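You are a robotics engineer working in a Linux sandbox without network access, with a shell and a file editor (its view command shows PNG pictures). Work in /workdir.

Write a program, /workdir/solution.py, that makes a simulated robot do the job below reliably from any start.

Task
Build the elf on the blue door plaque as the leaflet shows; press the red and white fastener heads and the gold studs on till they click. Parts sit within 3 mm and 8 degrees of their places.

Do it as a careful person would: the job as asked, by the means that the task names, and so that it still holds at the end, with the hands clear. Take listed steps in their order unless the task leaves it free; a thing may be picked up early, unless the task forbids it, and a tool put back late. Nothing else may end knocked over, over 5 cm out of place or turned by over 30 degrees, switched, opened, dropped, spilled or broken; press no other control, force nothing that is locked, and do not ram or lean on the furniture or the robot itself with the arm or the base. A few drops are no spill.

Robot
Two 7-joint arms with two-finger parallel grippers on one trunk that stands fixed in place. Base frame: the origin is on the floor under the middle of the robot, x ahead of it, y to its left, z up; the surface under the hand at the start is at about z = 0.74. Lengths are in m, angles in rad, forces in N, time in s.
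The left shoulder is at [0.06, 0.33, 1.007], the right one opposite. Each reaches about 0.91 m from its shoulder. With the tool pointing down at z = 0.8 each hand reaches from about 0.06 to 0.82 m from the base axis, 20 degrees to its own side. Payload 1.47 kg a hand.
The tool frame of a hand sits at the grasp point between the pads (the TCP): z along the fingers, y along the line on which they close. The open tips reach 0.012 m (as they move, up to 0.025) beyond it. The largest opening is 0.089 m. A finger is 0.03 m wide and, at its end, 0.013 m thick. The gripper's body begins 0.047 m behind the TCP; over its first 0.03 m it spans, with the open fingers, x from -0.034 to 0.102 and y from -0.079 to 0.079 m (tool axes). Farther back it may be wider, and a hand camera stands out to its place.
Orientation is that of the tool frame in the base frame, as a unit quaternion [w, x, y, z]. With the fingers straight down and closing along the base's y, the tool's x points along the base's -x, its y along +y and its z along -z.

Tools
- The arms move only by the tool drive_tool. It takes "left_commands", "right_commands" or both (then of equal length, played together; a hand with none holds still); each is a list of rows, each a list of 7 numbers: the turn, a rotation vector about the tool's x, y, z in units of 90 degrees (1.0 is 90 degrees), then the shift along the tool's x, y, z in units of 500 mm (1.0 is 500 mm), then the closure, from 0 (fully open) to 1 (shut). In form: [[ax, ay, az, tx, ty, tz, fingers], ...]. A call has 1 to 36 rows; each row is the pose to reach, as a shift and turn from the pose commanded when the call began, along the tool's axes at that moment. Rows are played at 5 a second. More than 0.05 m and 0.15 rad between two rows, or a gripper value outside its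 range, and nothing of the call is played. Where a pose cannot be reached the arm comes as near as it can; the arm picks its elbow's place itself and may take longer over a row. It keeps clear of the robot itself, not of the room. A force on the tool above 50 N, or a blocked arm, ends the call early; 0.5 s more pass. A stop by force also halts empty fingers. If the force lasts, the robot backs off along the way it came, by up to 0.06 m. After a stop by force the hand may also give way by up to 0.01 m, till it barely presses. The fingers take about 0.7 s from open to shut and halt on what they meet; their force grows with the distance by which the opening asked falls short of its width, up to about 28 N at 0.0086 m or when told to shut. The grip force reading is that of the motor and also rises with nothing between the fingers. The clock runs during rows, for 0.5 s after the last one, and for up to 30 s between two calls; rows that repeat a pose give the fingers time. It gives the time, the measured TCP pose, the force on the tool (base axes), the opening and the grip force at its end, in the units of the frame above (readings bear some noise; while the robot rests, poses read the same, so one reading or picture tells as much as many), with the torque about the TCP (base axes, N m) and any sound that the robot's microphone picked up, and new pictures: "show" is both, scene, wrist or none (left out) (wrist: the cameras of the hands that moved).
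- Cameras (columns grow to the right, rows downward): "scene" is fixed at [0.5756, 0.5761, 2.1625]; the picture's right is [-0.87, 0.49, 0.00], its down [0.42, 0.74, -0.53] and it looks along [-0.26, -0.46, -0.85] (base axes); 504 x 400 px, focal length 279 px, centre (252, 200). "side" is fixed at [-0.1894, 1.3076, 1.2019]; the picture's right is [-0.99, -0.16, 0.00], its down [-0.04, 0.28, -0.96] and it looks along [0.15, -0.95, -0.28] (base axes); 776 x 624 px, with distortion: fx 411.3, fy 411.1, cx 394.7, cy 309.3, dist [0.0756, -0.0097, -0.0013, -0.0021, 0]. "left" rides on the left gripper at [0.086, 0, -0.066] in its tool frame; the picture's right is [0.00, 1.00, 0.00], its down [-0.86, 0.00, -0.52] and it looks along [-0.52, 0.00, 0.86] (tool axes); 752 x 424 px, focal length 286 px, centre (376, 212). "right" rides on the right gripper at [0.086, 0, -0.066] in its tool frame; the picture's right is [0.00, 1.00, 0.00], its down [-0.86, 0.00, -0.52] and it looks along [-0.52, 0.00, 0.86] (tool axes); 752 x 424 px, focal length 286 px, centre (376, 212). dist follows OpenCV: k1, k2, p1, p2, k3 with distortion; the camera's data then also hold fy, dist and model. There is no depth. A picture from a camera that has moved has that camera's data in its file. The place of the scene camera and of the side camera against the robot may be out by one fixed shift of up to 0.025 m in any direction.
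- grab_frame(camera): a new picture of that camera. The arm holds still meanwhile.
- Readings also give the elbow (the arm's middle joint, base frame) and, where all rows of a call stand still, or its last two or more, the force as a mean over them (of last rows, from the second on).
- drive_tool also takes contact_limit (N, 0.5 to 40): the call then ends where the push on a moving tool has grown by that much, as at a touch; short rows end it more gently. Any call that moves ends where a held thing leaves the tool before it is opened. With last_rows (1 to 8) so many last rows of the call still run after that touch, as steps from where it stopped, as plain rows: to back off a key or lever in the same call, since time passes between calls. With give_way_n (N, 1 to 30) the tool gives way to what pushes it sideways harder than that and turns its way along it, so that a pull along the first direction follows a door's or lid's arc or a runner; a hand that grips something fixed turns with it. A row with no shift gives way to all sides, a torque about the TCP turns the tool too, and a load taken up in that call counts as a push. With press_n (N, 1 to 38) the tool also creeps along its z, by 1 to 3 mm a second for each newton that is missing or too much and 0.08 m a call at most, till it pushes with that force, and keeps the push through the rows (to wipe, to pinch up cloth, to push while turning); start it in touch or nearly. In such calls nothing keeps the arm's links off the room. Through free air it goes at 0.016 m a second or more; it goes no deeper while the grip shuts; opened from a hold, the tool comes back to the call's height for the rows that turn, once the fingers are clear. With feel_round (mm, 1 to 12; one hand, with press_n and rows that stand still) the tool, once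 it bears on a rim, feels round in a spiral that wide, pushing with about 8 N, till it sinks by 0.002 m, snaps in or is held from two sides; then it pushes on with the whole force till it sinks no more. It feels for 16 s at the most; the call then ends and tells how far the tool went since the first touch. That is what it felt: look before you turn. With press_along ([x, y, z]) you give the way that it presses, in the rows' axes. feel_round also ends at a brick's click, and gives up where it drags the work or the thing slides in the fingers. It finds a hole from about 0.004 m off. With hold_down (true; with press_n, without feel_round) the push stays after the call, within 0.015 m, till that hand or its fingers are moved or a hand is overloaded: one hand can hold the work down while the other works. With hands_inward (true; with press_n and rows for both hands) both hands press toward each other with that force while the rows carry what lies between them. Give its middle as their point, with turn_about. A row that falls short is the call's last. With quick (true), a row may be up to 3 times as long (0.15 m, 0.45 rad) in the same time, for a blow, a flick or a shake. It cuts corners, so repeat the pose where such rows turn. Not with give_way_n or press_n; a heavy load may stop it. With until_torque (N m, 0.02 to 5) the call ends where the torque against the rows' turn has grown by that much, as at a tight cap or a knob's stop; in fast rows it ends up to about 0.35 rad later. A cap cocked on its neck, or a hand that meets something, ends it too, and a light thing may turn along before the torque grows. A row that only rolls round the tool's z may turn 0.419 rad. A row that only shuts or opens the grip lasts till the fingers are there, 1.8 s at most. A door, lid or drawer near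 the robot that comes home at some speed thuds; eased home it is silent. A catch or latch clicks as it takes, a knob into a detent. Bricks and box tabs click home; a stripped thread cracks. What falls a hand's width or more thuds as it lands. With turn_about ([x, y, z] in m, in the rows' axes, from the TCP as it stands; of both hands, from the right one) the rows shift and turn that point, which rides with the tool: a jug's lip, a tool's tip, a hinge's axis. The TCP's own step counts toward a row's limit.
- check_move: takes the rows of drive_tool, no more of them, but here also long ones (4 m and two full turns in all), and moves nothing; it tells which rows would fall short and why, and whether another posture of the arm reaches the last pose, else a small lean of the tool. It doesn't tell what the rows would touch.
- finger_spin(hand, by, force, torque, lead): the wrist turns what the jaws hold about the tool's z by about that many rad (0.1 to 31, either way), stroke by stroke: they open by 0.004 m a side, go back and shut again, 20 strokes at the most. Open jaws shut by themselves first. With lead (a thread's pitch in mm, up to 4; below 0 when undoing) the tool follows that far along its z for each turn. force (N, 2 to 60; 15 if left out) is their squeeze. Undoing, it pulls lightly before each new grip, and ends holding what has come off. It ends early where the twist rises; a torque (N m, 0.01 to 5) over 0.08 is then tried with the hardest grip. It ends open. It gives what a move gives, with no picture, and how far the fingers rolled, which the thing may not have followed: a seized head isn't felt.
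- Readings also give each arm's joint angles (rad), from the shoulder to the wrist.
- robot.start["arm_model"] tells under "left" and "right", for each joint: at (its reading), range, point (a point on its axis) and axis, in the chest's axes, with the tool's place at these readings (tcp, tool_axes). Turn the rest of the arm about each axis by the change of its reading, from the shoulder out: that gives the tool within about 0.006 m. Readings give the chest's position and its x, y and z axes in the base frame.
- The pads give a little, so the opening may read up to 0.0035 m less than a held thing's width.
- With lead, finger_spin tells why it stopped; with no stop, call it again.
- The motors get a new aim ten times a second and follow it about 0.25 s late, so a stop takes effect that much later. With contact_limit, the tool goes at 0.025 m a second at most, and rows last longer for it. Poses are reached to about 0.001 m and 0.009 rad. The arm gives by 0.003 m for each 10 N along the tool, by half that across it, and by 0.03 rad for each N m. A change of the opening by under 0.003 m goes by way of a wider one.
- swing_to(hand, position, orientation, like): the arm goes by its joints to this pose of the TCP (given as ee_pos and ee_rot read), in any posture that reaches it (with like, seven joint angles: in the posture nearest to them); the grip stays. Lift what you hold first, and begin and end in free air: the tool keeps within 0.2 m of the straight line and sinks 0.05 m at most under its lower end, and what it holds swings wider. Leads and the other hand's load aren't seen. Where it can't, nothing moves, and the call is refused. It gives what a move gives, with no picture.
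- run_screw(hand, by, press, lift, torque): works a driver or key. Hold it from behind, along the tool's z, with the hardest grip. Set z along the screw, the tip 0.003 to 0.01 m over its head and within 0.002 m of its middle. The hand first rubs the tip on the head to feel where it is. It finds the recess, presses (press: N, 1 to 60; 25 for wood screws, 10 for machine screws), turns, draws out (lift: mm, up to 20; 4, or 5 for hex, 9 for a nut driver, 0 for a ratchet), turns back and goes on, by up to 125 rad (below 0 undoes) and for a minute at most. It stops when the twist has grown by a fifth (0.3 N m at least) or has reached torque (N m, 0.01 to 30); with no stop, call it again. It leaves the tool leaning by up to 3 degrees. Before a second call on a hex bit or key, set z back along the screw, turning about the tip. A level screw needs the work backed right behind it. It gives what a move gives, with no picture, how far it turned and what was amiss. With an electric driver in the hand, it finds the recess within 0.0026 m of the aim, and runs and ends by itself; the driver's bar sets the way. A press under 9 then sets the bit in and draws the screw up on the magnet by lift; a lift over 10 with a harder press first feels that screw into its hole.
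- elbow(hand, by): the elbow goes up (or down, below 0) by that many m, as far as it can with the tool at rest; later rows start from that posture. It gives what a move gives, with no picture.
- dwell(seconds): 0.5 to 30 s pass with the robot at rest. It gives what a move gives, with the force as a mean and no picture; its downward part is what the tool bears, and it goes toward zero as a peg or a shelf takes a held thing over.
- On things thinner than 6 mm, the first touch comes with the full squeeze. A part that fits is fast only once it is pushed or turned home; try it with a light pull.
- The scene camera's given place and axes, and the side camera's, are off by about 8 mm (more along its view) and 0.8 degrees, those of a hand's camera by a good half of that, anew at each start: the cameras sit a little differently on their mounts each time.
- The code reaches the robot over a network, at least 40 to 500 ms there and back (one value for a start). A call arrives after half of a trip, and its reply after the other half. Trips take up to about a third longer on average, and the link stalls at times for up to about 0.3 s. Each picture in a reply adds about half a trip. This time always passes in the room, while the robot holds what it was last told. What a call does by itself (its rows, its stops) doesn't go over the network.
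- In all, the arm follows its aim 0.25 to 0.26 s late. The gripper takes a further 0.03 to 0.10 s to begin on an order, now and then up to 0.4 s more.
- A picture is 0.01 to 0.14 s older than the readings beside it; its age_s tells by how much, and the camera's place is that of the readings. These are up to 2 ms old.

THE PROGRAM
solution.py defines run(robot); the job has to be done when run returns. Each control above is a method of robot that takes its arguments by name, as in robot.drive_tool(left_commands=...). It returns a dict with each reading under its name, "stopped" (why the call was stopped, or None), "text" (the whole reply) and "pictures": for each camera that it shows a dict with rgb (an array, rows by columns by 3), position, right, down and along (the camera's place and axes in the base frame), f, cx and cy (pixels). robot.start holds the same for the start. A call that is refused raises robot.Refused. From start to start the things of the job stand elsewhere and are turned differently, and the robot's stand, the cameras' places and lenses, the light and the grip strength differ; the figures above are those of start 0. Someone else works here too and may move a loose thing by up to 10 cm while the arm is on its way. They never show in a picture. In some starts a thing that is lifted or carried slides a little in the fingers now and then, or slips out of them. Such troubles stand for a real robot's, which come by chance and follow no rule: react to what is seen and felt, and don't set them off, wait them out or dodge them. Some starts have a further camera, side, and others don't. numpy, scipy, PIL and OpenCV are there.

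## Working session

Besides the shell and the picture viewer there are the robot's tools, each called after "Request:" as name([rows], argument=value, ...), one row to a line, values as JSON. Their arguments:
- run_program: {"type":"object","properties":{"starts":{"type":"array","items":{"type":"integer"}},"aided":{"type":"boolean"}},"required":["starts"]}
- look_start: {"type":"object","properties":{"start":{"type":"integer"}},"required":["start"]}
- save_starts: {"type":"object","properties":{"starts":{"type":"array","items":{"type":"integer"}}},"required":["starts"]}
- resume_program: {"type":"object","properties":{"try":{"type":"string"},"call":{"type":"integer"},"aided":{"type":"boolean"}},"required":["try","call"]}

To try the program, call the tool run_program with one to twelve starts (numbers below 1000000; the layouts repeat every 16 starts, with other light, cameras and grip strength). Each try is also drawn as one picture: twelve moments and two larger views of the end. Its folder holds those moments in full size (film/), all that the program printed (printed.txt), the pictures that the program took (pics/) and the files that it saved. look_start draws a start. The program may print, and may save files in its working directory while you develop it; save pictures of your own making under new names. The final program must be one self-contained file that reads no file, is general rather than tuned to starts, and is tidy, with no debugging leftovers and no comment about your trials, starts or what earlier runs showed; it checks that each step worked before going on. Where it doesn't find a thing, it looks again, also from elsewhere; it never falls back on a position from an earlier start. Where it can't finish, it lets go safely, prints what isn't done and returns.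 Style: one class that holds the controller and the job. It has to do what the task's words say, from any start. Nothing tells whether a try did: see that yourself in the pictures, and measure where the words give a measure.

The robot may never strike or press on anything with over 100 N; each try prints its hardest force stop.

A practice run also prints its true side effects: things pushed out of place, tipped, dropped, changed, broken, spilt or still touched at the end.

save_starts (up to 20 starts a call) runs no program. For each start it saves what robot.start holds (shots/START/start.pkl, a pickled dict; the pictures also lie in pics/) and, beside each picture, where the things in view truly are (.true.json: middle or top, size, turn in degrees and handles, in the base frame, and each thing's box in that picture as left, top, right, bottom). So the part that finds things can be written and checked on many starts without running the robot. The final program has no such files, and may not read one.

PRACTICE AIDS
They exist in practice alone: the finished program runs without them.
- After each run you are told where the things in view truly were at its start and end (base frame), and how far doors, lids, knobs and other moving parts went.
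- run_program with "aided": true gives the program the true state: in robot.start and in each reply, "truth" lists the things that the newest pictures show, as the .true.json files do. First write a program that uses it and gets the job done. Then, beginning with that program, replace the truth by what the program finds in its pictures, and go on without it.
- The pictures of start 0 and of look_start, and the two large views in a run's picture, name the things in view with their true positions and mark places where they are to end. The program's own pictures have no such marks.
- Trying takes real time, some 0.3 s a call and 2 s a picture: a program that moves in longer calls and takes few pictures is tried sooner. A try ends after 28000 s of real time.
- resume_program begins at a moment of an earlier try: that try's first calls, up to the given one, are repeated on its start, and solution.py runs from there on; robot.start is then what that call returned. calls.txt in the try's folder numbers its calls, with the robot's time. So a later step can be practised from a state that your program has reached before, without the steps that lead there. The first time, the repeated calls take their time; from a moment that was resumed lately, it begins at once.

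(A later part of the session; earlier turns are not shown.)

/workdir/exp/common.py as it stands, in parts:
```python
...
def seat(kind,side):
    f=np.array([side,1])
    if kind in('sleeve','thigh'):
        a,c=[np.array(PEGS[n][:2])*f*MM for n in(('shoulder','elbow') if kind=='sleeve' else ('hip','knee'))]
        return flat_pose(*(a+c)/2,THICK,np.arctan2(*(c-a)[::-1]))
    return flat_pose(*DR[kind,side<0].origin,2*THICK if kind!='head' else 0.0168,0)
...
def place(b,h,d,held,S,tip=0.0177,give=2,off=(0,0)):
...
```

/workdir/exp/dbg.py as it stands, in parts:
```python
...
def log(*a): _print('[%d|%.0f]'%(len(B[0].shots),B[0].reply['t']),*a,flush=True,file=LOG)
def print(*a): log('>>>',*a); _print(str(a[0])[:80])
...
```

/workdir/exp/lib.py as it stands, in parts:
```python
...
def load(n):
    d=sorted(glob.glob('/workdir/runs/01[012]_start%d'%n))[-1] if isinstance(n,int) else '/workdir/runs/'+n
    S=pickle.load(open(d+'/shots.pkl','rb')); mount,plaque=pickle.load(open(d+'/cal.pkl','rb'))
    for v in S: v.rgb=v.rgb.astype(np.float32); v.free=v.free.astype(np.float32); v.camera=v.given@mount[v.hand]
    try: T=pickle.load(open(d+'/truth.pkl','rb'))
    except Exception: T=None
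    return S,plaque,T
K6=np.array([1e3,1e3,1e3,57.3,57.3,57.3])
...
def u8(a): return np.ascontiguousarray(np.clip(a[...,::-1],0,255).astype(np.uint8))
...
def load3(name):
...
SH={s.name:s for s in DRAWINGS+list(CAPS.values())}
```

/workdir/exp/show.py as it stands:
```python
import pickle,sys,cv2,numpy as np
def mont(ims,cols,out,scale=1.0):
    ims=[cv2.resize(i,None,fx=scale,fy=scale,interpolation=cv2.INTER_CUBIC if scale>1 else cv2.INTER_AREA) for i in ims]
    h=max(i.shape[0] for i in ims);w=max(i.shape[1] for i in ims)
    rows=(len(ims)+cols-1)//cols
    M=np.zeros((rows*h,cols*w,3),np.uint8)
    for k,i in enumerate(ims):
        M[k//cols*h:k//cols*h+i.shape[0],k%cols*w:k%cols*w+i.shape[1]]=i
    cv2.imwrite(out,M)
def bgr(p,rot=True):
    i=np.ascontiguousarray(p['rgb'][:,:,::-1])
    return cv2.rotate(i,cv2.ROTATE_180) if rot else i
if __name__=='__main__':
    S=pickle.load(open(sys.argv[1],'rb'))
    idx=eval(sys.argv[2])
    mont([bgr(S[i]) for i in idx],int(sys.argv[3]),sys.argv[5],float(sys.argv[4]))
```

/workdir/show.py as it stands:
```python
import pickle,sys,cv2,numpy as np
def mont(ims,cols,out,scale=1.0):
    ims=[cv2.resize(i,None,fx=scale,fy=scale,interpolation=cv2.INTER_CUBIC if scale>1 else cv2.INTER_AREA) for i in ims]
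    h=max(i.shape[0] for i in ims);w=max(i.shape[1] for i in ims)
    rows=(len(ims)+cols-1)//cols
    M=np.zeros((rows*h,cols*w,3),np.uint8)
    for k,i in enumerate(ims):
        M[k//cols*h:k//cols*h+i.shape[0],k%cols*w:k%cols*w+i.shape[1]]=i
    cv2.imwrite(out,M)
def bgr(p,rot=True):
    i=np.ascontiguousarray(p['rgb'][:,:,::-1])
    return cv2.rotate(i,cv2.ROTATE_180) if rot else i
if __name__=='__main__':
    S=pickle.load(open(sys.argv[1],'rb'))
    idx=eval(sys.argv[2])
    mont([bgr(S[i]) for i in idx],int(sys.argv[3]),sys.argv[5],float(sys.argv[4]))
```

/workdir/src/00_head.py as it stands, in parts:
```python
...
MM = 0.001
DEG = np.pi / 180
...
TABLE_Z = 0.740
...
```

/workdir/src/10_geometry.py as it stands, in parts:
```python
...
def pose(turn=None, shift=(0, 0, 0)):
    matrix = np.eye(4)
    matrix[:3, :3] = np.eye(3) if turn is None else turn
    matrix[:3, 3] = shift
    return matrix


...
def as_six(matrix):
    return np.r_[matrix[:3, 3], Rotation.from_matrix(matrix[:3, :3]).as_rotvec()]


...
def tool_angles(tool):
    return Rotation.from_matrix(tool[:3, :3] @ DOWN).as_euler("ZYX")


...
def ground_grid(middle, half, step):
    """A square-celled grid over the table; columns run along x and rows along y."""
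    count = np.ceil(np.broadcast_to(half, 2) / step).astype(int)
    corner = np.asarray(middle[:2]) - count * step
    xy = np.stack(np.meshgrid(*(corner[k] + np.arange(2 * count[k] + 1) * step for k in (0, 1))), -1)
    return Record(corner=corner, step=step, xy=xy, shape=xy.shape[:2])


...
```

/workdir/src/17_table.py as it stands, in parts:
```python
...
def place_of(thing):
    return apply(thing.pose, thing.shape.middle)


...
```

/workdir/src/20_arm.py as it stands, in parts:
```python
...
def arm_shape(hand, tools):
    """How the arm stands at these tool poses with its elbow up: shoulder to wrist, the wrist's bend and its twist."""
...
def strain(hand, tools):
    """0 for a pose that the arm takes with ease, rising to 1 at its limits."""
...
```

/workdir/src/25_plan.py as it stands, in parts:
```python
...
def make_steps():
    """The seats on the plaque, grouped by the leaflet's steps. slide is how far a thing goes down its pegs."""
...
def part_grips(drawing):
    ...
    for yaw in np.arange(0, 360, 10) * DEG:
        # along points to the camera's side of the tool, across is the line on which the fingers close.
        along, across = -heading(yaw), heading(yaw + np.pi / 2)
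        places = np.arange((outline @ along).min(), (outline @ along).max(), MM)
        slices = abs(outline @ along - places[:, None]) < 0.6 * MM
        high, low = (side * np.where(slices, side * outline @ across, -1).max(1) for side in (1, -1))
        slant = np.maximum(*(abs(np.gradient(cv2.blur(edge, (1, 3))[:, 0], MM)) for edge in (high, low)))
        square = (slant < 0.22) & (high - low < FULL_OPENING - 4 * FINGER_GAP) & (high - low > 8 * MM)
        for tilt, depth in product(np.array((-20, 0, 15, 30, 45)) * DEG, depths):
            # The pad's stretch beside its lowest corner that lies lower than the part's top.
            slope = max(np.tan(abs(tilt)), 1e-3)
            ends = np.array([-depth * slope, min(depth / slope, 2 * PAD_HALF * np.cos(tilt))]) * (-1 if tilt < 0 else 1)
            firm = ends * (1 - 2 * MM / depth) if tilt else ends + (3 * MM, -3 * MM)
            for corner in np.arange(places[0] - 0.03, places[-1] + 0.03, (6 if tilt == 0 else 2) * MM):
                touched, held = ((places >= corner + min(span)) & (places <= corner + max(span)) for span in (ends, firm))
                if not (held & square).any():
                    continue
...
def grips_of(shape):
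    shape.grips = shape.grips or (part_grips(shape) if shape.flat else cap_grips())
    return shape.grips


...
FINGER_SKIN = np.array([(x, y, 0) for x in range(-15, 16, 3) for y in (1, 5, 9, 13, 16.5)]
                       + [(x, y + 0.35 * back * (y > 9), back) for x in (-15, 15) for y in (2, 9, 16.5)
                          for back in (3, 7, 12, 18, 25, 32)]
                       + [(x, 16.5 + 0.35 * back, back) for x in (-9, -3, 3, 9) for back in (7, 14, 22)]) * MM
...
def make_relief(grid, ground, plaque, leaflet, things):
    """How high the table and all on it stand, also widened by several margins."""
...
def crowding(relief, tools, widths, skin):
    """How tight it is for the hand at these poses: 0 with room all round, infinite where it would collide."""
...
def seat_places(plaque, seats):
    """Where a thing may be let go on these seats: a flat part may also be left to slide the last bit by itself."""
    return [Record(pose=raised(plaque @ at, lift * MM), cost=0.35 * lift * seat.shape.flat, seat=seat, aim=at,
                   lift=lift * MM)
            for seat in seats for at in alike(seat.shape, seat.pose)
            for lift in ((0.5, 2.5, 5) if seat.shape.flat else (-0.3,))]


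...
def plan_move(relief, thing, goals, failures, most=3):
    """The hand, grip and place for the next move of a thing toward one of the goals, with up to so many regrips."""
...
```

View /workdir/runs/015_start63/film.png

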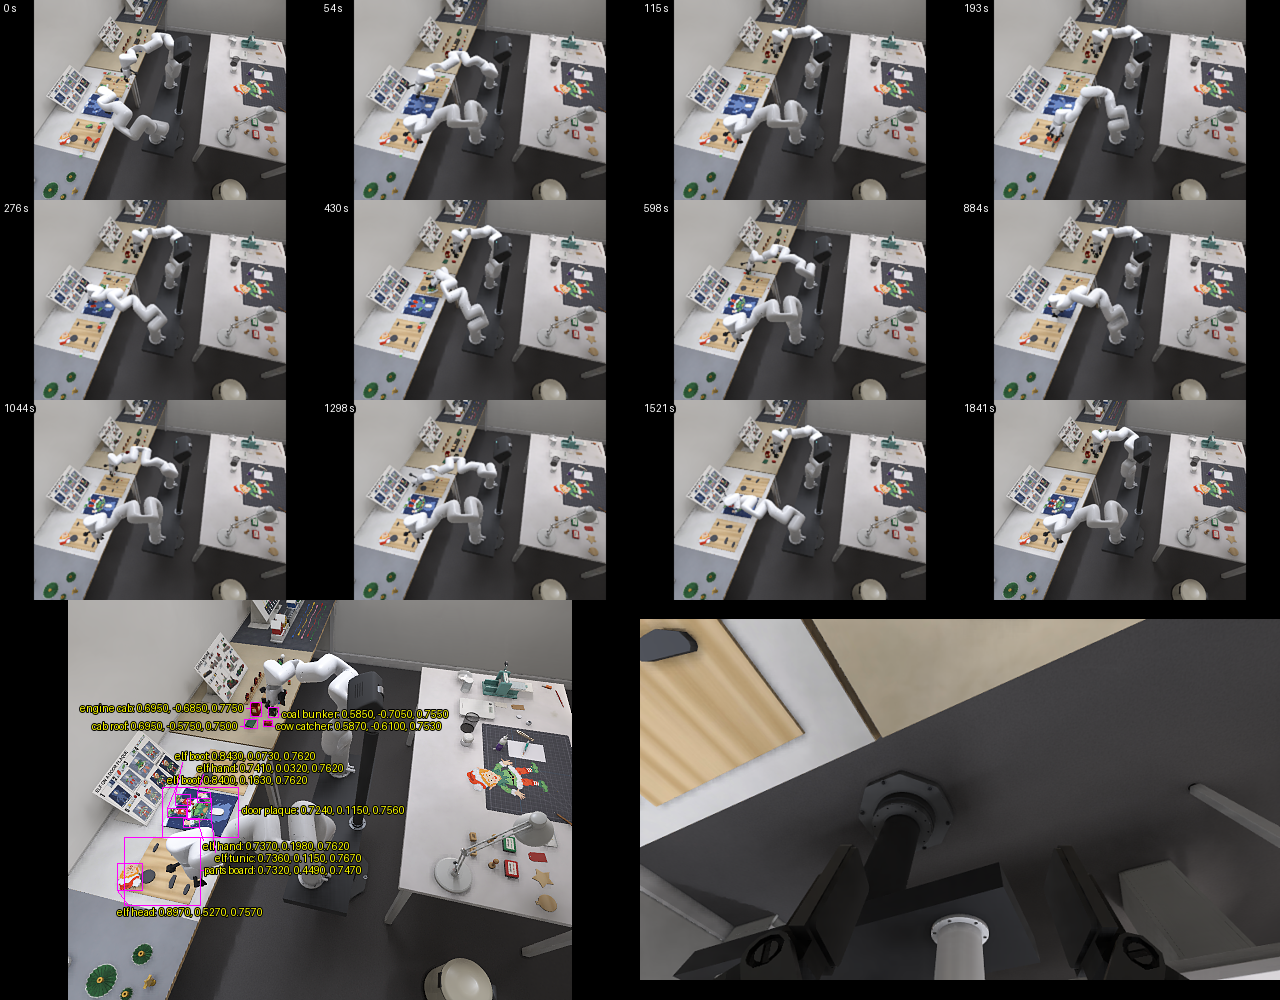

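```bash
cd /workdir && cat exp/p1.py; cat py; sed -n 1,140p src/10_geometry.py
```

```text
exec(open('exp/lib.py').read())
R={**pickle.load(open('exp/found16.pkl','rb')),**pickle.load(open('exp/found24.pkl','rb'))}
for n in map(int,sys.argv[1:]):
    S,P,T=loadn(n); p=P['left']; V=list(S); lf=find_leaflet(V,p)
    loose=[Record(shape=SH[k],pose=q,score=1) for k,q in R[n][0]]; t0=time.time()
    loose+=find_caps(V,p[:3,3],TABLE_HALF,loose,[],p,lf)[:10]
    grid=ground_grid(p[:3,3]+(.09,0,0),(.42,.72),MM); ground=np.full(grid.shape,TABLE_Z,np.float32)
    for b in R[n][1]: fill(ground,cells(grid,b),BOARD_Z)
    foam,shown=find_foam(V,grid,loose); ground[foam&(ground>TABLE_Z+MM)]=FOAM_Z; out=[]; fixed=[]
    if n==16: cv2.imwrite('v/a.png',np.uint8(np.clip((make_relief(grid,ground,p,lf,loose).widened[0]-TABLE_Z)*8000,0,255)).T[::-1,::-1])
    for seats in make_steps():
        while seats:
            C=[t for t in loose if any(s.shape is t.shape for s in seats)]
            if not C: out.append('MISSING'); break
            t=C[0]; loose=[x for x in loose if x is not t]; t1=time.time()
            m=plan_move(make_relief(grid,ground,p,lf,loose+fixed),t,seat_places(p,[s for s in seats if s.shape is t.shape]),[])
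            if m.cost==np.inf: print('INF',t.shape.name,(place_of(t)-p[:3,3])*1e3,t.score,[s.name for s in seats if s.shape is t.shape])
            s=m.place.seat or [s for s in seats if s.shape is t.shape][0]; seats=[x for x in seats if x is not s]; fixed.append(Record(shape=s.shape,pose=p@s.pose))
            out.append('%s %s%.1f%s'%(t.shape.name[:2],m.hand[0],m.cost,'' if m.place.seat else '*(%.0fs)'%(time.time()-t1)))
    print(n,', '.join(out),'%.0fs'%(time.time()-t0))
#!/bin/bash
# bounded python
ulimit -v 2600000; export OMP_NUM_THREADS=1 OPENBLAS_NUM_THREADS=1; exec timeout ${T:-300} python3 -u "$@"


# ---------------------------------------------------------------- geometry

def pose(turn=None, shift=(0, 0, 0)):
    matrix = np.eye(4)
    matrix[:3, :3] = np.eye(3) if turn is None else turn
    matrix[:3, 3] = shift
    return matrix


def flat_pose(x, y, z, yaw):
    return pose(Rotation.from_euler("z", yaw).as_matrix(), (x, y, z))


def nudge(six):
    """The pose for a shift followed by a rotation vector."""
    return pose(Rotation.from_rotvec(six[3:6]).as_matrix(), six[:3])


def as_six(matrix):
    return np.r_[matrix[:3, 3], Rotation.from_matrix(matrix[:3, :3]).as_rotvec()]


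def inv(matrix):
    return pose(matrix[:3, :3].T, -matrix[:3, :3].T @ matrix[:3, 3])


def moved(matrix, shift):
    return pose(matrix[:3, :3], matrix[:3, 3] + shift)


def raised(matrix, height):
    return moved(matrix, (0, 0, height))


def apply(matrix, points):
    """Carry points into the outer frame; points with two coordinates have z = 0."""
    points = np.asarray(points, float)
    return points @ matrix[:3, :points.shape[-1]].T + matrix[:3, 3]


def yaw_of(matrix):
    return np.arctan2(matrix[1, 0], matrix[0, 0])


def slope_of(matrix):
    return np.arccos(np.clip(matrix[2, 2], -1, 1))


def wrap(angle):
    return (angle + np.pi) % (2 * np.pi) - np.pi


def heading(angle):
    return np.stack([np.cos(angle), np.sin(angle)], -1)


def unit(vectors):
    return vectors / (np.linalg.norm(vectors, axis=-1, keepdims=True) + 1e-12)


def tool_turn(yaw, tilt, roll=0.0):
    """A tool orientation: yaw 0 has the camera toward the robot, and a positive tilt lifts the camera's side."""
    return Rotation.from_euler("ZYX", (yaw, tilt, roll)).as_matrix() @ DOWN


def tool_angles(tool):
    return Rotation.from_matrix(tool[:3, :3] @ DOWN).as_euler("ZYX")


def tip_depth(opening):
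    """How far the finger tips reach beyond the TCP; the fingers swing on links 0.055 m long."""
    return np.sqrt(0.055 ** 2 - (0.0355 - (FULL_OPENING - opening) / 2) ** 2) - 0.030


def number_pairs(text):
    return np.array([pair.split(",") for pair in text.split()], float)


def best_of(fits):
    return max(fits, key=lambda fit: fit.score)


def disc(radius):
    return cv2.getStructuringElement(cv2.MORPH_ELLIPSE, (2 * int(round(radius)) + 1,) * 2)


def fill(image, polygon, value):
    cv2.fillPoly(image, [np.round(np.asarray(polygon) * 16).astype(np.int32)], value, shift=4)


def circle(middle, radius, count=32):
    return np.asarray(middle) + radius * heading(np.arange(count) * 2 * np.pi / count)


def box(middle, half):
    return np.asarray(middle) + np.asarray(half) * ((-1, -1), (-1, 1), (1, 1), (1, -1))


def along_outline(polygon, step, shift=0.0):
    """Evenly spaced points round a polygon."""
    ring = np.vstack([polygon, polygon[:1]])
    along = np.r_[0, np.cumsum(np.linalg.norm(np.diff(ring, axis=0), axis=1))]
    steps = (np.arange(0, along[-1], step) + shift) % along[-1]
    return np.stack([np.interp(steps, along, ring[:, k]) for k in (0, 1)], 1)


def at_height(points, z):
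    return np.concatenate([points, np.full_like(points[..., :1], z)], -1)


def face(polygon, z):
    """Points a millimetre apart that cover a level polygon."""
    grid = ground_grid(np.mean(polygon, 0), np.ptp(polygon, axis=0), MM)
    inside = np.zeros(grid.shape, np.uint8)
    fill(inside, cells(grid, polygon), 1)
    return at_height(grid.xy[inside > 0], z)


def sample(image, points, outside=0.0):
    """Bilinear values of an image at pixel places of any shape."""
    flat = np.asarray(points, np.float32).reshape(-1, 2)
    flat = np.pad(flat, ((0, -len(flat) % 512), (0, 0))).reshape(-1, 512, 2)
    values = cv2.remap(image, flat, None, cv2.INTER_LINEAR, borderValue=(outside,) * 4)
    shape = np.shape(points)[:-1]
    return values.reshape(-1, *image.shape[2:])[:int(np.prod(shape))].reshape(shape + image.shape[2:])


def ground_grid(middle, half, step):
    """A square-celled grid over the table; columns run along x and rows along y."""
    count = np.ceil(np.broadcast_to(half, 2) / step).astype(int)
    corner = np.asarray(middle[:2]) - count * step
    xy = np.stack(np.meshgrid(*(corner[k] + np.arange(2 * count[k] + 1) * step for k in (0, 1))), -1)
    return Record(corner=corner, step=step, xy=xy, shape=xy.shape[:2])


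def cells(grid, points):
    return (np.asarray(points)[..., :2] - grid.corner) / grid.step
```

```bash
cd /workdir && cat >> exp/lib.py <<'EOF'
def world(name):
    """grid, ground, state and surveyed things of a logged run"""
    S,st=load3(name); g=np.float32(st.ground)*MM+np.float32(TABLE_Z)
    half=(np.array(g.shape[::-1])-1)/2*MM; grid=ground_grid(st.corner+half,half-1e-7,MM); assert grid.shape==g.shape
    loose=[Record(shape=SH[t.name],pose=t.pose,score=t.score) for n in st.notes if n['what']=='survey' for t in n['loose']]
    return S,st,grid,g,loose
EOF
cat > exp/p2.py <<'EOF'
exec(open('exp/lib.py').read())
S,st,grid,ground,loose=world(63)
head=[t for t in loose if t.shape.name=='head'][0]; print(place_of(head),as_six(head.pose)*K6, st.leaflet[:3,3])
steps=make_steps(); fixed=[Record(shape=s.shape,pose=st.plaque@s.pose) for s in chain(*steps[:-1])]
rel=make_relief(grid,ground,st.plaque,st.leaflet,fixed)
g=grips_of(head.shape); print(len(g.tools))
tools=head.pose@g.tools; s=strain('left',tools); A=np.array([tool_angles(t) for t in tools])/DEG
c=crowding(rel,tools,g.widths,FINGER_SKIN); a=arm_shape('left',tools)
for i in np.argsort(s)[:12]: print(A[i],s[i],c[i],a.span[i],a.bend[i],a.twist[i])
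cv2.imwrite('v/a.png',np.uint8(np.clip((rel.widened[0]-TABLE_Z)*8000,0,255)).T[::-1,::-1])
EOF
./py exp/p2.py; grep -rh "" runs/015_start63/calls.txt | tail -3; sed -n '/^def make_drawing/,/^def /p' src/*.py | head -50
```

```text
[0.9  0.53 0.75] [911.25 503.43 751.37   0.24   7.94  17.41] [0.96 0.06 0.74]
3132
[-172.61   37.09   -0.08] 1.5646935502260517 0.0 0.6547642742579118 0.5943389328674195 -0.10926082238300068
[-163.74   37.2    -1.8 ] 1.5912213241773547 0.0 0.6556927463462074 0.6049781557578383 0.2343084340459371
[-172.61   37.09   -0.08] 1.6216837032941713 0.0 0.656758929615296 0.5942360634830244 -0.10899687436783118
[-172.61   37.09   -0.08] 1.6229639072187045 0.0 0.6568037367526547 0.5965118648637645 -0.10873865540381189
[-163.74   37.2    -1.8 ] 1.6477795068783758 0.0 0.6576722827407432 0.604821401937675 0.23378023298226913
[-163.74   37.2    -1.8 ] 1.6490963144719255 0.0 0.6577183710065174 0.6070681784748252 0.23323303275562102
[-172.61   37.09   -0.08] 1.6786746814524713 0.0 0.6587536138508365 0.5941338513822898 -0.10873417750600456
[-172.61   37.09   -0.08] 1.6799509409368079 0.0 0.6587982829327883 0.5964028025498908 -0.10847715914582645
[178.52  37.18   1.64] 1.6886230908957325 0.0 0.6591018081813507 0.6401824396000272 -0.43926348530756226
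[-163.74   37.2    -1.8 ] 1.7043407861185649 0.0 0.6596519275141498 0.6046657271251862 0.23325446379709663
[-163.74   37.2    -1.8 ] 1.705653350146292 0.0 0.6596978672551203 0.6069059131373088 0.2327096427913303
[-172.61   37.09   -0.08] 1.7356664780066335 0.0 0.6607483267302322 0.5940322903754566 -0.10847272304827205
914 1835.8 s drive_tool
915 1836.3 s grab_frame
916 1840.5 s drive_tool
def make_drawing(kind, mirrored=False):
    """A part's outline, holes and colour edges, in a frame whose origin is the middle of its holes."""
    flip = np.array([-1 if mirrored else 1, 1])
    origin = np.mean(HOLES[kind], 0) * flip * MM
    holes = np.array(HOLES[kind]) * flip * MM - origin
    layers = [(entry.split(":")[0].strip(), number_pairs(entry.split(":")[1]) * flip * 0.1 * MM - origin)
              for entry in PRINTS[kind].split(";")[:-1]]
    layers += [("hole", circle(hole, HOLE_RADIUS)) for hole in holes]
    outline = layers[0][1]
    low, high = outline.min(0), outline.max(0)
    grid = ground_grid((low + high) / 2, (high - low) / 2 + 6 * MM, 0.125 * MM)
    names = ["outside"] + list(PAINT)
    labels = np.zeros(grid.shape, np.uint8)
    for name, polygon in layers:
        fill(labels, cells(grid, polygon), names.index(name))
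    colours = np.float32([(0, 0, 0)] + list(PAINT.values()))
    depth = cv2.distanceTransform((labels > 0).astype(np.uint8), cv2.DIST_L2, 5) * grid.step
    inside = grid.xy[::8, ::8][labels[::8, ::8] > 0]
    knob, top = None, at_height(inside, 0)
    if kind in KNOBS:
        middle, half, height = (np.array(value) * MM for value in KNOBS[kind])
        knob = Record(middle=middle - origin, half=half, height=float(height))
        knob.outline = circle(knob.middle, half[0]) if kind == "head" else box(knob.middle, half)
        top = np.vstack([top, face(knob.outline, knob.height)])

    def look_up(image, points):
        return image[cell_index(grid, points)]

    edges = []
    for name, polygon in layers[1:]:
        behind, points, ahead = (along_outline(polygon, (0.7 if name == "hole" else 1.2) * MM, shift * MM)
                                 for shift in (-0.7, 0, 0.7))
        normals = unit(ahead - behind) @ np.array([[0, -1], [1, 0]])
        normals *= np.sign(cv2.contourArea(polygon.astype(np.float32), oriented=True))
        inner, outer = look_up(labels, points - 0.4 * MM * normals), look_up(labels, points + 0.4 * MM * normals)
        keep = (inner == names.index(name)) & (outer < inner) & (look_up(labels, points - 1.5 * MM * normals) == inner)
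        rim = look_up(depth, points) < 1.8 * MM
        keep &= np.where(rim, name != "skin", look_up(labels, points + 1.5 * MM * normals) == outer)
        if knob:
            keep &= (abs(points - knob.middle) > knob.half + 4 * MM).any(1)
        change = colours[np.maximum(outer, 1)] - colours[inner]
        # The white rim is too thin to be told from what lies beyond it by brightness, so only colour counts there.
        axis = np.where(rim[:, None], np.sign(change[:, :1] - change[:, 1:2]) * np.array([1, -1, 0]), change)
        edges.append(np.c_[points, normals, axis / ((axis * change).sum(1, keepdims=True) + 1e-9), rim][keep])
    edges = np.vstack(edges)
    return Record(kind=kind, name=kind + (" (mirrored)" if mirrored else ""), origin=origin, holes=holes, knob=knob,
                  flat=True, top=top, bottom=at_height(outline, -THICK), grips=None,
                  outline=outline, middle=inside.mean(0), points=edges[:, :2], normals=edges[:, 2:4],
                  axes=edges[:, 4:7], rim=edges[:, 7], grid=grid, rgb=colours[labels], inside=labels > 0,
                  area=len(inside) * MM ** 2, reach=np.linalg.norm(outline - inside.mean(0), axis=1).max(),
```

```bash
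cd /workdir && sed -i 's/np.array((-20, 0, 15, 30, 45)) \* DEG/np.array((-20, 0, 15, 30, 45, 55, 65)) * DEG/' src/25_plan.py && cat >> exp/p2.py <<'EOF'
t0=time.time(); m=plan_move(rel,head,seat_places(st.plaque,steps[-1]),[]); print(m.cost,m.hand,tool_angles(m.source@m.grip)/DEG,m.place.seat and m.place.seat.name,m.place.pose[:3,3],tool_angles(m.place.pose@m.grip)/DEG,time.time()-t0)
EOF
./py exp/p2.py; grep -n "Trouble" runs/015_start5[0-3]/log.txt runs/015_start48/log.txt | cut -c1-150
```

```text
[0.9  0.53 0.75] [911.25 503.43 751.37   0.24   7.94  17.41] [0.96 0.06 0.74]
4356
[-157.07   57.48   -5.14] 0.9663521040292207 0.0 0.6294532423767364 0.30086169550188324 0.8914187856435027
[-157.07   57.48   -5.14] 0.9716064448699044 0.0 0.6312385209416372 0.2976040041806593 0.8912841038491275
[-157.07   57.48   -5.14] 0.9716857877661689 0.0 0.6313624748086237 0.2975548115849753 0.8951043196534078
[-157.07   57.48   -5.14] 0.9764117623069831 0.0 0.6331536239581836 0.2946247073696705 0.8958006247454023
[-157.07   57.48   -5.14] 0.9765892399775129 0.0 0.633277766713881 0.294514671213942 0.8996367098243732
[-157.07   57.48   -5.14] 1.0021787545247667 0.0 0.6350762564083668 0.29199009607848647 0.9013235543725503
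[-157.07   57.48   -5.14] 1.0057343850637175 0.0 0.6352007034772301 0.29181752800282856 0.9051881623859929
[171.75  57.44   4.91] 1.0200393618342627 0.0 0.6357013776641992 0.41284015372717725 -1.143774970255448
[179.56  57.17   2.41] 1.0567165791736586 0.0 0.6274246865728274 0.24483572091233174 -0.6902474586658311
[-157.07   57.48   -5.14] 1.0573875866526288 0.0 0.637008565532842 0.2898064959986251 0.9080697787401955
[-157.07   57.48   -5.14] 1.0609567650743286 0.0 0.6371334867776015 0.2895708229347794 0.9119811157175979
[179.56  57.17   2.41] 1.0643996122575083 0.0 0.6293540991650082 0.24007224040034497 -0.691049793133945
11.174220552634386 left [-157.07   57.48   -5.14] None [0.76 0.36 0.76] [-110.   65.    0.] 22.57498550415039
runs/015_start50/log.txt:103:[71|544] >>> Trouble: the fingers have no proper hold of the red fastener head.
runs/015_start51/log.txt:110:[73|499] >>> Trouble: there is no way to take the red fastener head to its seat.
runs/015_start51/log.txt:172:[109|816] >>> Trouble: there is no way to take the red fastener head to its seat.
runs/015_start51/log.txt:176:[113|827] >>> Trouble: there is no way to take the red fastener head to its seat.
runs/015_start51/log.txt:180:[117|839] >>> Trouble: there is no way to take the red fastener head to its seat.
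runs/015_start51/log.txt:194:[141|905] >>> Trouble: no red fastener head is to be seen.
runs/015_start51/log.txt:198:[145|919] >>> Trouble: there is no way to take the red fastener head to its seat.
runs/015_start51/log.txt:228:[156|1004] >>> Trouble: the red fastener head at the right hip doesn't go on.
runs/015_start52/log.txt:10:[21|123] >>> Trouble: the sleeve slipped out of the fingers.
runs/015_start52/log.txt:122:[83|603] >>> Trouble: the white fastener head isn't where it was.
runs/015_start53/log.txt:30:[33|263] >>> Trouble: the fingers have no proper hold of the sleeve.
runs/015_start53/log.txt:68:[55|427] >>> Trouble: the boot slipped out of the fingers.
runs/015_start48/log.txt:23:[29|188] >>> Trouble: the fingers have no proper hold of the sleeve.
runs/015_start48/log.txt:79:[62|433] >>> Trouble: the hand doesn't come up.
```

```bash
cd /workdir && grep -B3 -A3 "Trouble" runs/015_start51/log.txt | grep -v round | cut -c1-150 | head -70
```

```text
[71|483]   drive [1, 6] err [ 0.4 -0.6  2.6] w 14.0 stopped in row 12 (right hand): the force on the tool changed by as much as was asked; the command
[73|499]  cap red 0.44 [ 585.5 -226.7  746.9] 90 ['red', 'red']
[73|499] PLAN red fastener head left inf w 14.0 ov 4.5 [-171.9  -90.     0. ] -> right shoulder [  90.4    0.  -180. ] 
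[73|499] >>> Trouble: there is no way to take the red fastener head to its seat.
[77|521]  cap red 0.91 [ 408.4 -341.4  745.5] 0 ['red', 'red']
[77|521] PLAN red fastener head right 1.1 w 14.0 ov 5.0 [-68.8  10.    0. ] -> right shoulder [-59.6  10.    0. ] 
--
[107|804]   drive [1, 6] err [ 0.4 -0.4  2.7] w 14.3  ['heard: snap']
[109|816]  cap red 0.45 [ 585.5 -226.7  746.9] 90 ['red', 'red']
[109|816] PLAN red fastener head left inf w 14.0 ov 4.5 [-169.8  -90.     0. ] -> right hip [  90.4    0.  -180. ] 
[109|816] >>> Trouble: there is no way to take the red fastener head to its seat.
[113|827]  cap red 0.42 [ 585.4 -226.5  746.9] 90 ['red', 'red']
[113|827] PLAN red fastener head left inf w 14.0 ov 4.5 [-169.3  -90.     0. ] -> right hip [  90.4    0.  -180. ] 
[113|827] >>> Trouble: there is no way to take the red fastener head to its seat.
[117|839]  cap red 0.45 [ 585.4 -226.5  746.9] 90 ['red', 'red']
[117|839] PLAN red fastener head left inf w 14.0 ov 4.5 [-172.3  -90.     0. ] -> right hip [  90.4    0.  -180. ] 
[117|839] >>> Trouble: there is no way to take the red fastener head to its seat.
--
[141|905] >>> Trouble: no red fastener head is to be seen.
[145|919]  cap red 0.44 [ 585.4 -226.5  746.9] 90 ['red', 'red']
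[145|919] PLAN red fastener head left inf w 14.0 ov 4.5 [-170.3  -90.     0. ] -> right hip [  90.4    0.  -180. ] 
[145|919] >>> Trouble: there is no way to take the red fastener head to its seat.
[149|930]  cap red 0.42 [ 586.1 -225.8  745.5] 0 ['red', 'red']
[149|930] PLAN red fastener head left 1.9 w 14.0 ov 2.5 [86.4 40.   0. ] -> right hip [60.4 40.   0. ] 
--
[156|997]  plaque [-0.1 -0.8 -0.1  0. ]
[156|1002]   drive [1, 6] err [1.9 0.5 4.9] w 14.0 stopped in row 11 (left hand): the force on the tool changed by as much as was asked; the commanded
[156|1004]   drive [1, 12] err [1.7 1.6 5.2] w 14.0  
[156|1004] >>> Trouble: the red fastener head at the right hip doesn't go on.
[158|1024]  cap red 0.84 [ 517.5 -166.2  759.5] 0 ['red', 'red']
[158|1024] PLAN red fastener head right 0.6 w 14.0 ov 5.5 [-34.3   0.    0. ] -> right hip [-134.6    0.     0. ] 
[159|1032]  last 0.72 [ 0.3 -0.9  0. ] [ 0.  -0.2  0. ]
```

```bash
cd /workdir && ls shots; python3 - <<'EOF'
import json,glob
for n in sorted(int(p.split('/')[-1]) for p in glob.glob('shots/*')):
    T={}
    for f in glob.glob(f'shots/{n}/**/*.true.json',recursive=True):
        d=json.load(open(f)); L=d if isinstance(d,list) else d.get('things',d)
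        for t in L: T[(t['name'],tuple(t.get('middle') or t.get('top')))]=t
    h=[k[1] for k in T if 'elf head' in k[0]]; p=[k[1] for k in T if 'door plaque' in k[0]]
    far=max((((k[1][0]-.06)**2+(abs(k[1][1])-.33)**2)**.5,k[0]) for k in T if k[0].startswith('elf') or 'fastener' in k[0] or 'stud' in k[0])
    print(n,n%16,p[:1],h[:1],'far %.3f %s'%far)
EOF
```

```text
0
1
10
11
12
13
14
15
2
3
4
5
6
7
8
9Traceback (most recent call last):
  File "<stdin>", line 6, in <module>
TypeError: 'NoneType' object is not iterable
```

```bash
cd /workdir && cat > exp/sv.py <<'EOF'
# sv.py run scale cols shots... : whole pictures
exec(open('exp/lib.py').read())
a=sys.argv[1]; S,st=load3(int(a) if a.isdigit() else a); sc=float(sys.argv[2])
ims=[cv2.resize(u8(S[int(i)].rgb),None,fx=sc,fy=sc,interpolation=cv2.INTER_CUBIC) for i in sys.argv[4:]]
c=int(sys.argv[3]); ims+=[0*ims[0]]*(-len(ims)%c)
cv2.imwrite('v/a.png',np.vstack([np.hstack(ims[i:i+c]) for i in range(0,len(ims),c)]))
EOF
./py exp/sv.py 63 1 2 175 176 80 81
```

```text
(no output)
```

View /workdir/v/a.png

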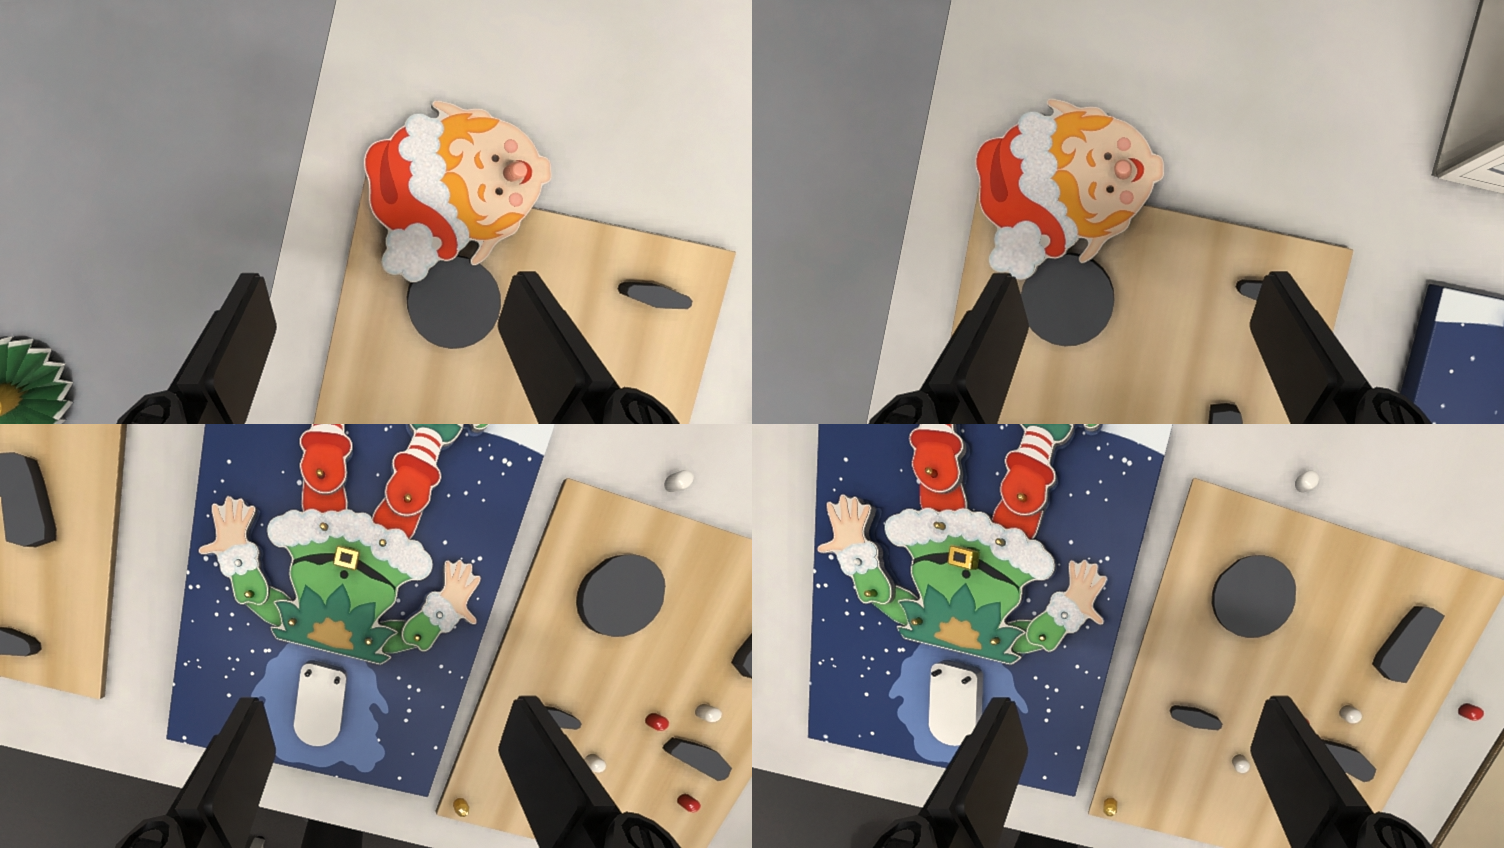

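```bash
cd /workdir && for n in 48 50 51 52 53; do echo == $n; python3 - <<EOF
import re
L=open('runs/015_start$n/log.txt').read().split('\n')
cur=None;out=[]
for l in L:
    if ' PLAN ' in l:
        cur=[l.split('] ',1)[0]+'] '+re.sub(r'PLAN (\w+).*? (left|right) ([\d.inf]+) w ([\d.]+) ov ([\d.]+) \[ *(\S+) +(\S+) +(\S+) *\] -> ([a-z ]+).*?\[ *\S+ +(\S+) +\S+ *\] *(lift.*)?$',r'\1 \2 c\3 w\4 t\7/\10 \9',l.split('] ',1)[1]),0]; out.append(cur)
    elif '  load ' in l: cur[1]+=1
    elif 'Trouble' in l or 'MOVED' in l or 'REFUSED' in l: out.append([l[:120],9])
print('\n'.join('%s x%d'%tuple(o) for o in out if o[1]!=1))
EOF
done; grep "plaque \[" runs/015_start53/log.txt | cut -c1-60 | tr '\n' ' '
```

```text
== 48
[28|175] sleeve right c2.6 w27.8 t-19.8/-20. left sleeve  x0
[29|188] >>> Trouble: the fingers have no proper hold of the sleeve. x9
[61|412] hand right c3.6 w27.6 t15.3/15. right hand  x0
[62|433] >>> Trouble: the hand doesn't come up. x9
[92|697] gold right c1.7 w14.0 t40./40. left ankle  x2
[93|717] SWING right [ 0.5  0.9 -0.1  1.4 -2.2 -1.1  1. ] REFUSED [415.3  59.3 901.3] x9
[93|724] SWING right [ 0.3  0.6 -1.   1.5 -2.6 -1.4  2.7] REFUSED [ 463.5 -498.8  981. ] x9
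== 50
[56|402] boot right c4.4 w58.2 t29.2/30. right boot  x6
[67|489] red right c12.0 w14.0 t-10./65. rest  x0
[70|530] red right c0.2 w14.0 t0./0. right hip  x0
[71|544] >>> Trouble: the fingers have no proper hold of the red fastener head. x9
[75|577] red left c6.8 w14.0 t-10./65. rest  x0
== 51
[28|170] thigh left c2.5 w33.8 t-12.1/-20. right thigh  x2
[33|205] sleeve left c4.2 w60.6 t8.1/15. right sleeve  x6
[50|313] boot right c1.5 w40.0 t9.6/15. left boot  x2
[73|499] red left cinf w14.0 t-90./0. right shoulder  x0
[73|499] >>> Trouble: there is no way to take the red fastener head to its seat. x9
[109|816] red left cinf w14.0 t-90./0. right hip  x0
[109|816] >>> Trouble: there is no way to take the red fastener head to its seat. x9
[113|827] red left cinf w14.0 t-90./0. right hip  x0
[113|827] >>> Trouble: there is no way to take the red fastener head to its seat. x9
[117|839] red left cinf w14.0 t-90./0. right hip  x0
[117|839] >>> Trouble: there is no way to take the red fastener head to its seat. x9
[141|905] >>> Trouble: no red fastener head is to be seen. x9
[145|919] red left cinf w14.0 t-90./0. right hip  x0
[145|919] >>> Trouble: there is no way to take the red fastener head to its seat. x9
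[149|930] red left c1.9 w14.0 t40./40. right hip  x6
[156|1004] >>> Trouble: the red fastener head at the right hip doesn't go on. x9
== 52
[20|109] sleeve right c0.9 w28.0 t-7.8/0. right sleeve  x0
[21|123] >>> Trouble: the sleeve slipped out of the fingers. x9
[29|172] sleeve right c2.2 w60.6 t10.3/30. right sleeve  x5
[83|603] >>> Trouble: the white fastener head isn't where it was. x9
[115|853] head left c10.2 w12.0 t37.3/45. rest  x0
== 53
[32|244] sleeve right c4.6 w26.7 t31./30. left sleeve  x0
[33|263] >>> Trouble: the fingers have no proper hold of the sleeve. x9
[55|427] >>> Trouble: the boot slipped out of the fingers. x9
[57|440] PLAQUE MOVED [ 5.2 -1.   0.   0.   0.   1.5] x9
[113|911] white right c13.5 w14.0 t-10./65. rest  x0
[116|958] white right c6.4 w14.0 t-10./65. rest  x0
[135|1150] head left c9.1 w12.0 t37.5/45. rest  x0
[22|164]  plaque [-0.3 -0.   0.1 -0. ] [26|196]  plaque [-0.3 -0.2  0.3 -0. ] [30|230]  plaque [ 0.1 -0.2 -0.1  0. ] [39|303]  plaque [ 0.2 -0.   0.3  0. ] [41|316]  plaque [0.1 0.  0.3 0. ] [45|345]  plaque [-0.3 -0.1  0.1 -0.1] [47|363]  plaque [ 0.  -0.2  0.   0. ] [51|387]  plaque [-0.3  0.2  0.2 -0. ] [55|422]  plaque [-0.2 -0.3  0.2 -0.1] [61|468]  plaque [ 0.3 -0.   0.  -0.1] [65|507]  plaque [-0.1 -0.2  0.2 -0. ] [85|606]  plaque [-0.1 -0.2  0.1 -0. ] [87|620]  plaque [ 0.3  0.1  0.1 -0. ] [91|662]  plaque [ 0.3 -0.1 -0.2 -0.1] [95|703]  plaque [-0.1 -0.3  0.1 -0.1] [99|751]  plaque [ 0.1 -0.2  0.1 -0. ] [103|793]  plaque [ 0.1 -0.4  0.3  0. ] [107|848]  plaque [ 0.1 -0.2  0.2 -0.1] [111|887]  plaque [ 0.2 -0.1 -0.1 -0.1] [121|1015]  plaque [ 0.  -0.4 -0.1 -0.1] [125|1057]  plaque [ 0.4 -0.1 -0.3 -0.1] [129|1096]  plaque [ 0.5 -0.7  0.  -0.1] [133|1131]  plaque [ 0.  -0.4 -0.1 -0.1] [140|1220]  plaque [ 0.3 -0.4 -0.  -0. ] [142|1232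]  plaque [ 0.3 -0.4  0.1 -0. ] 
```

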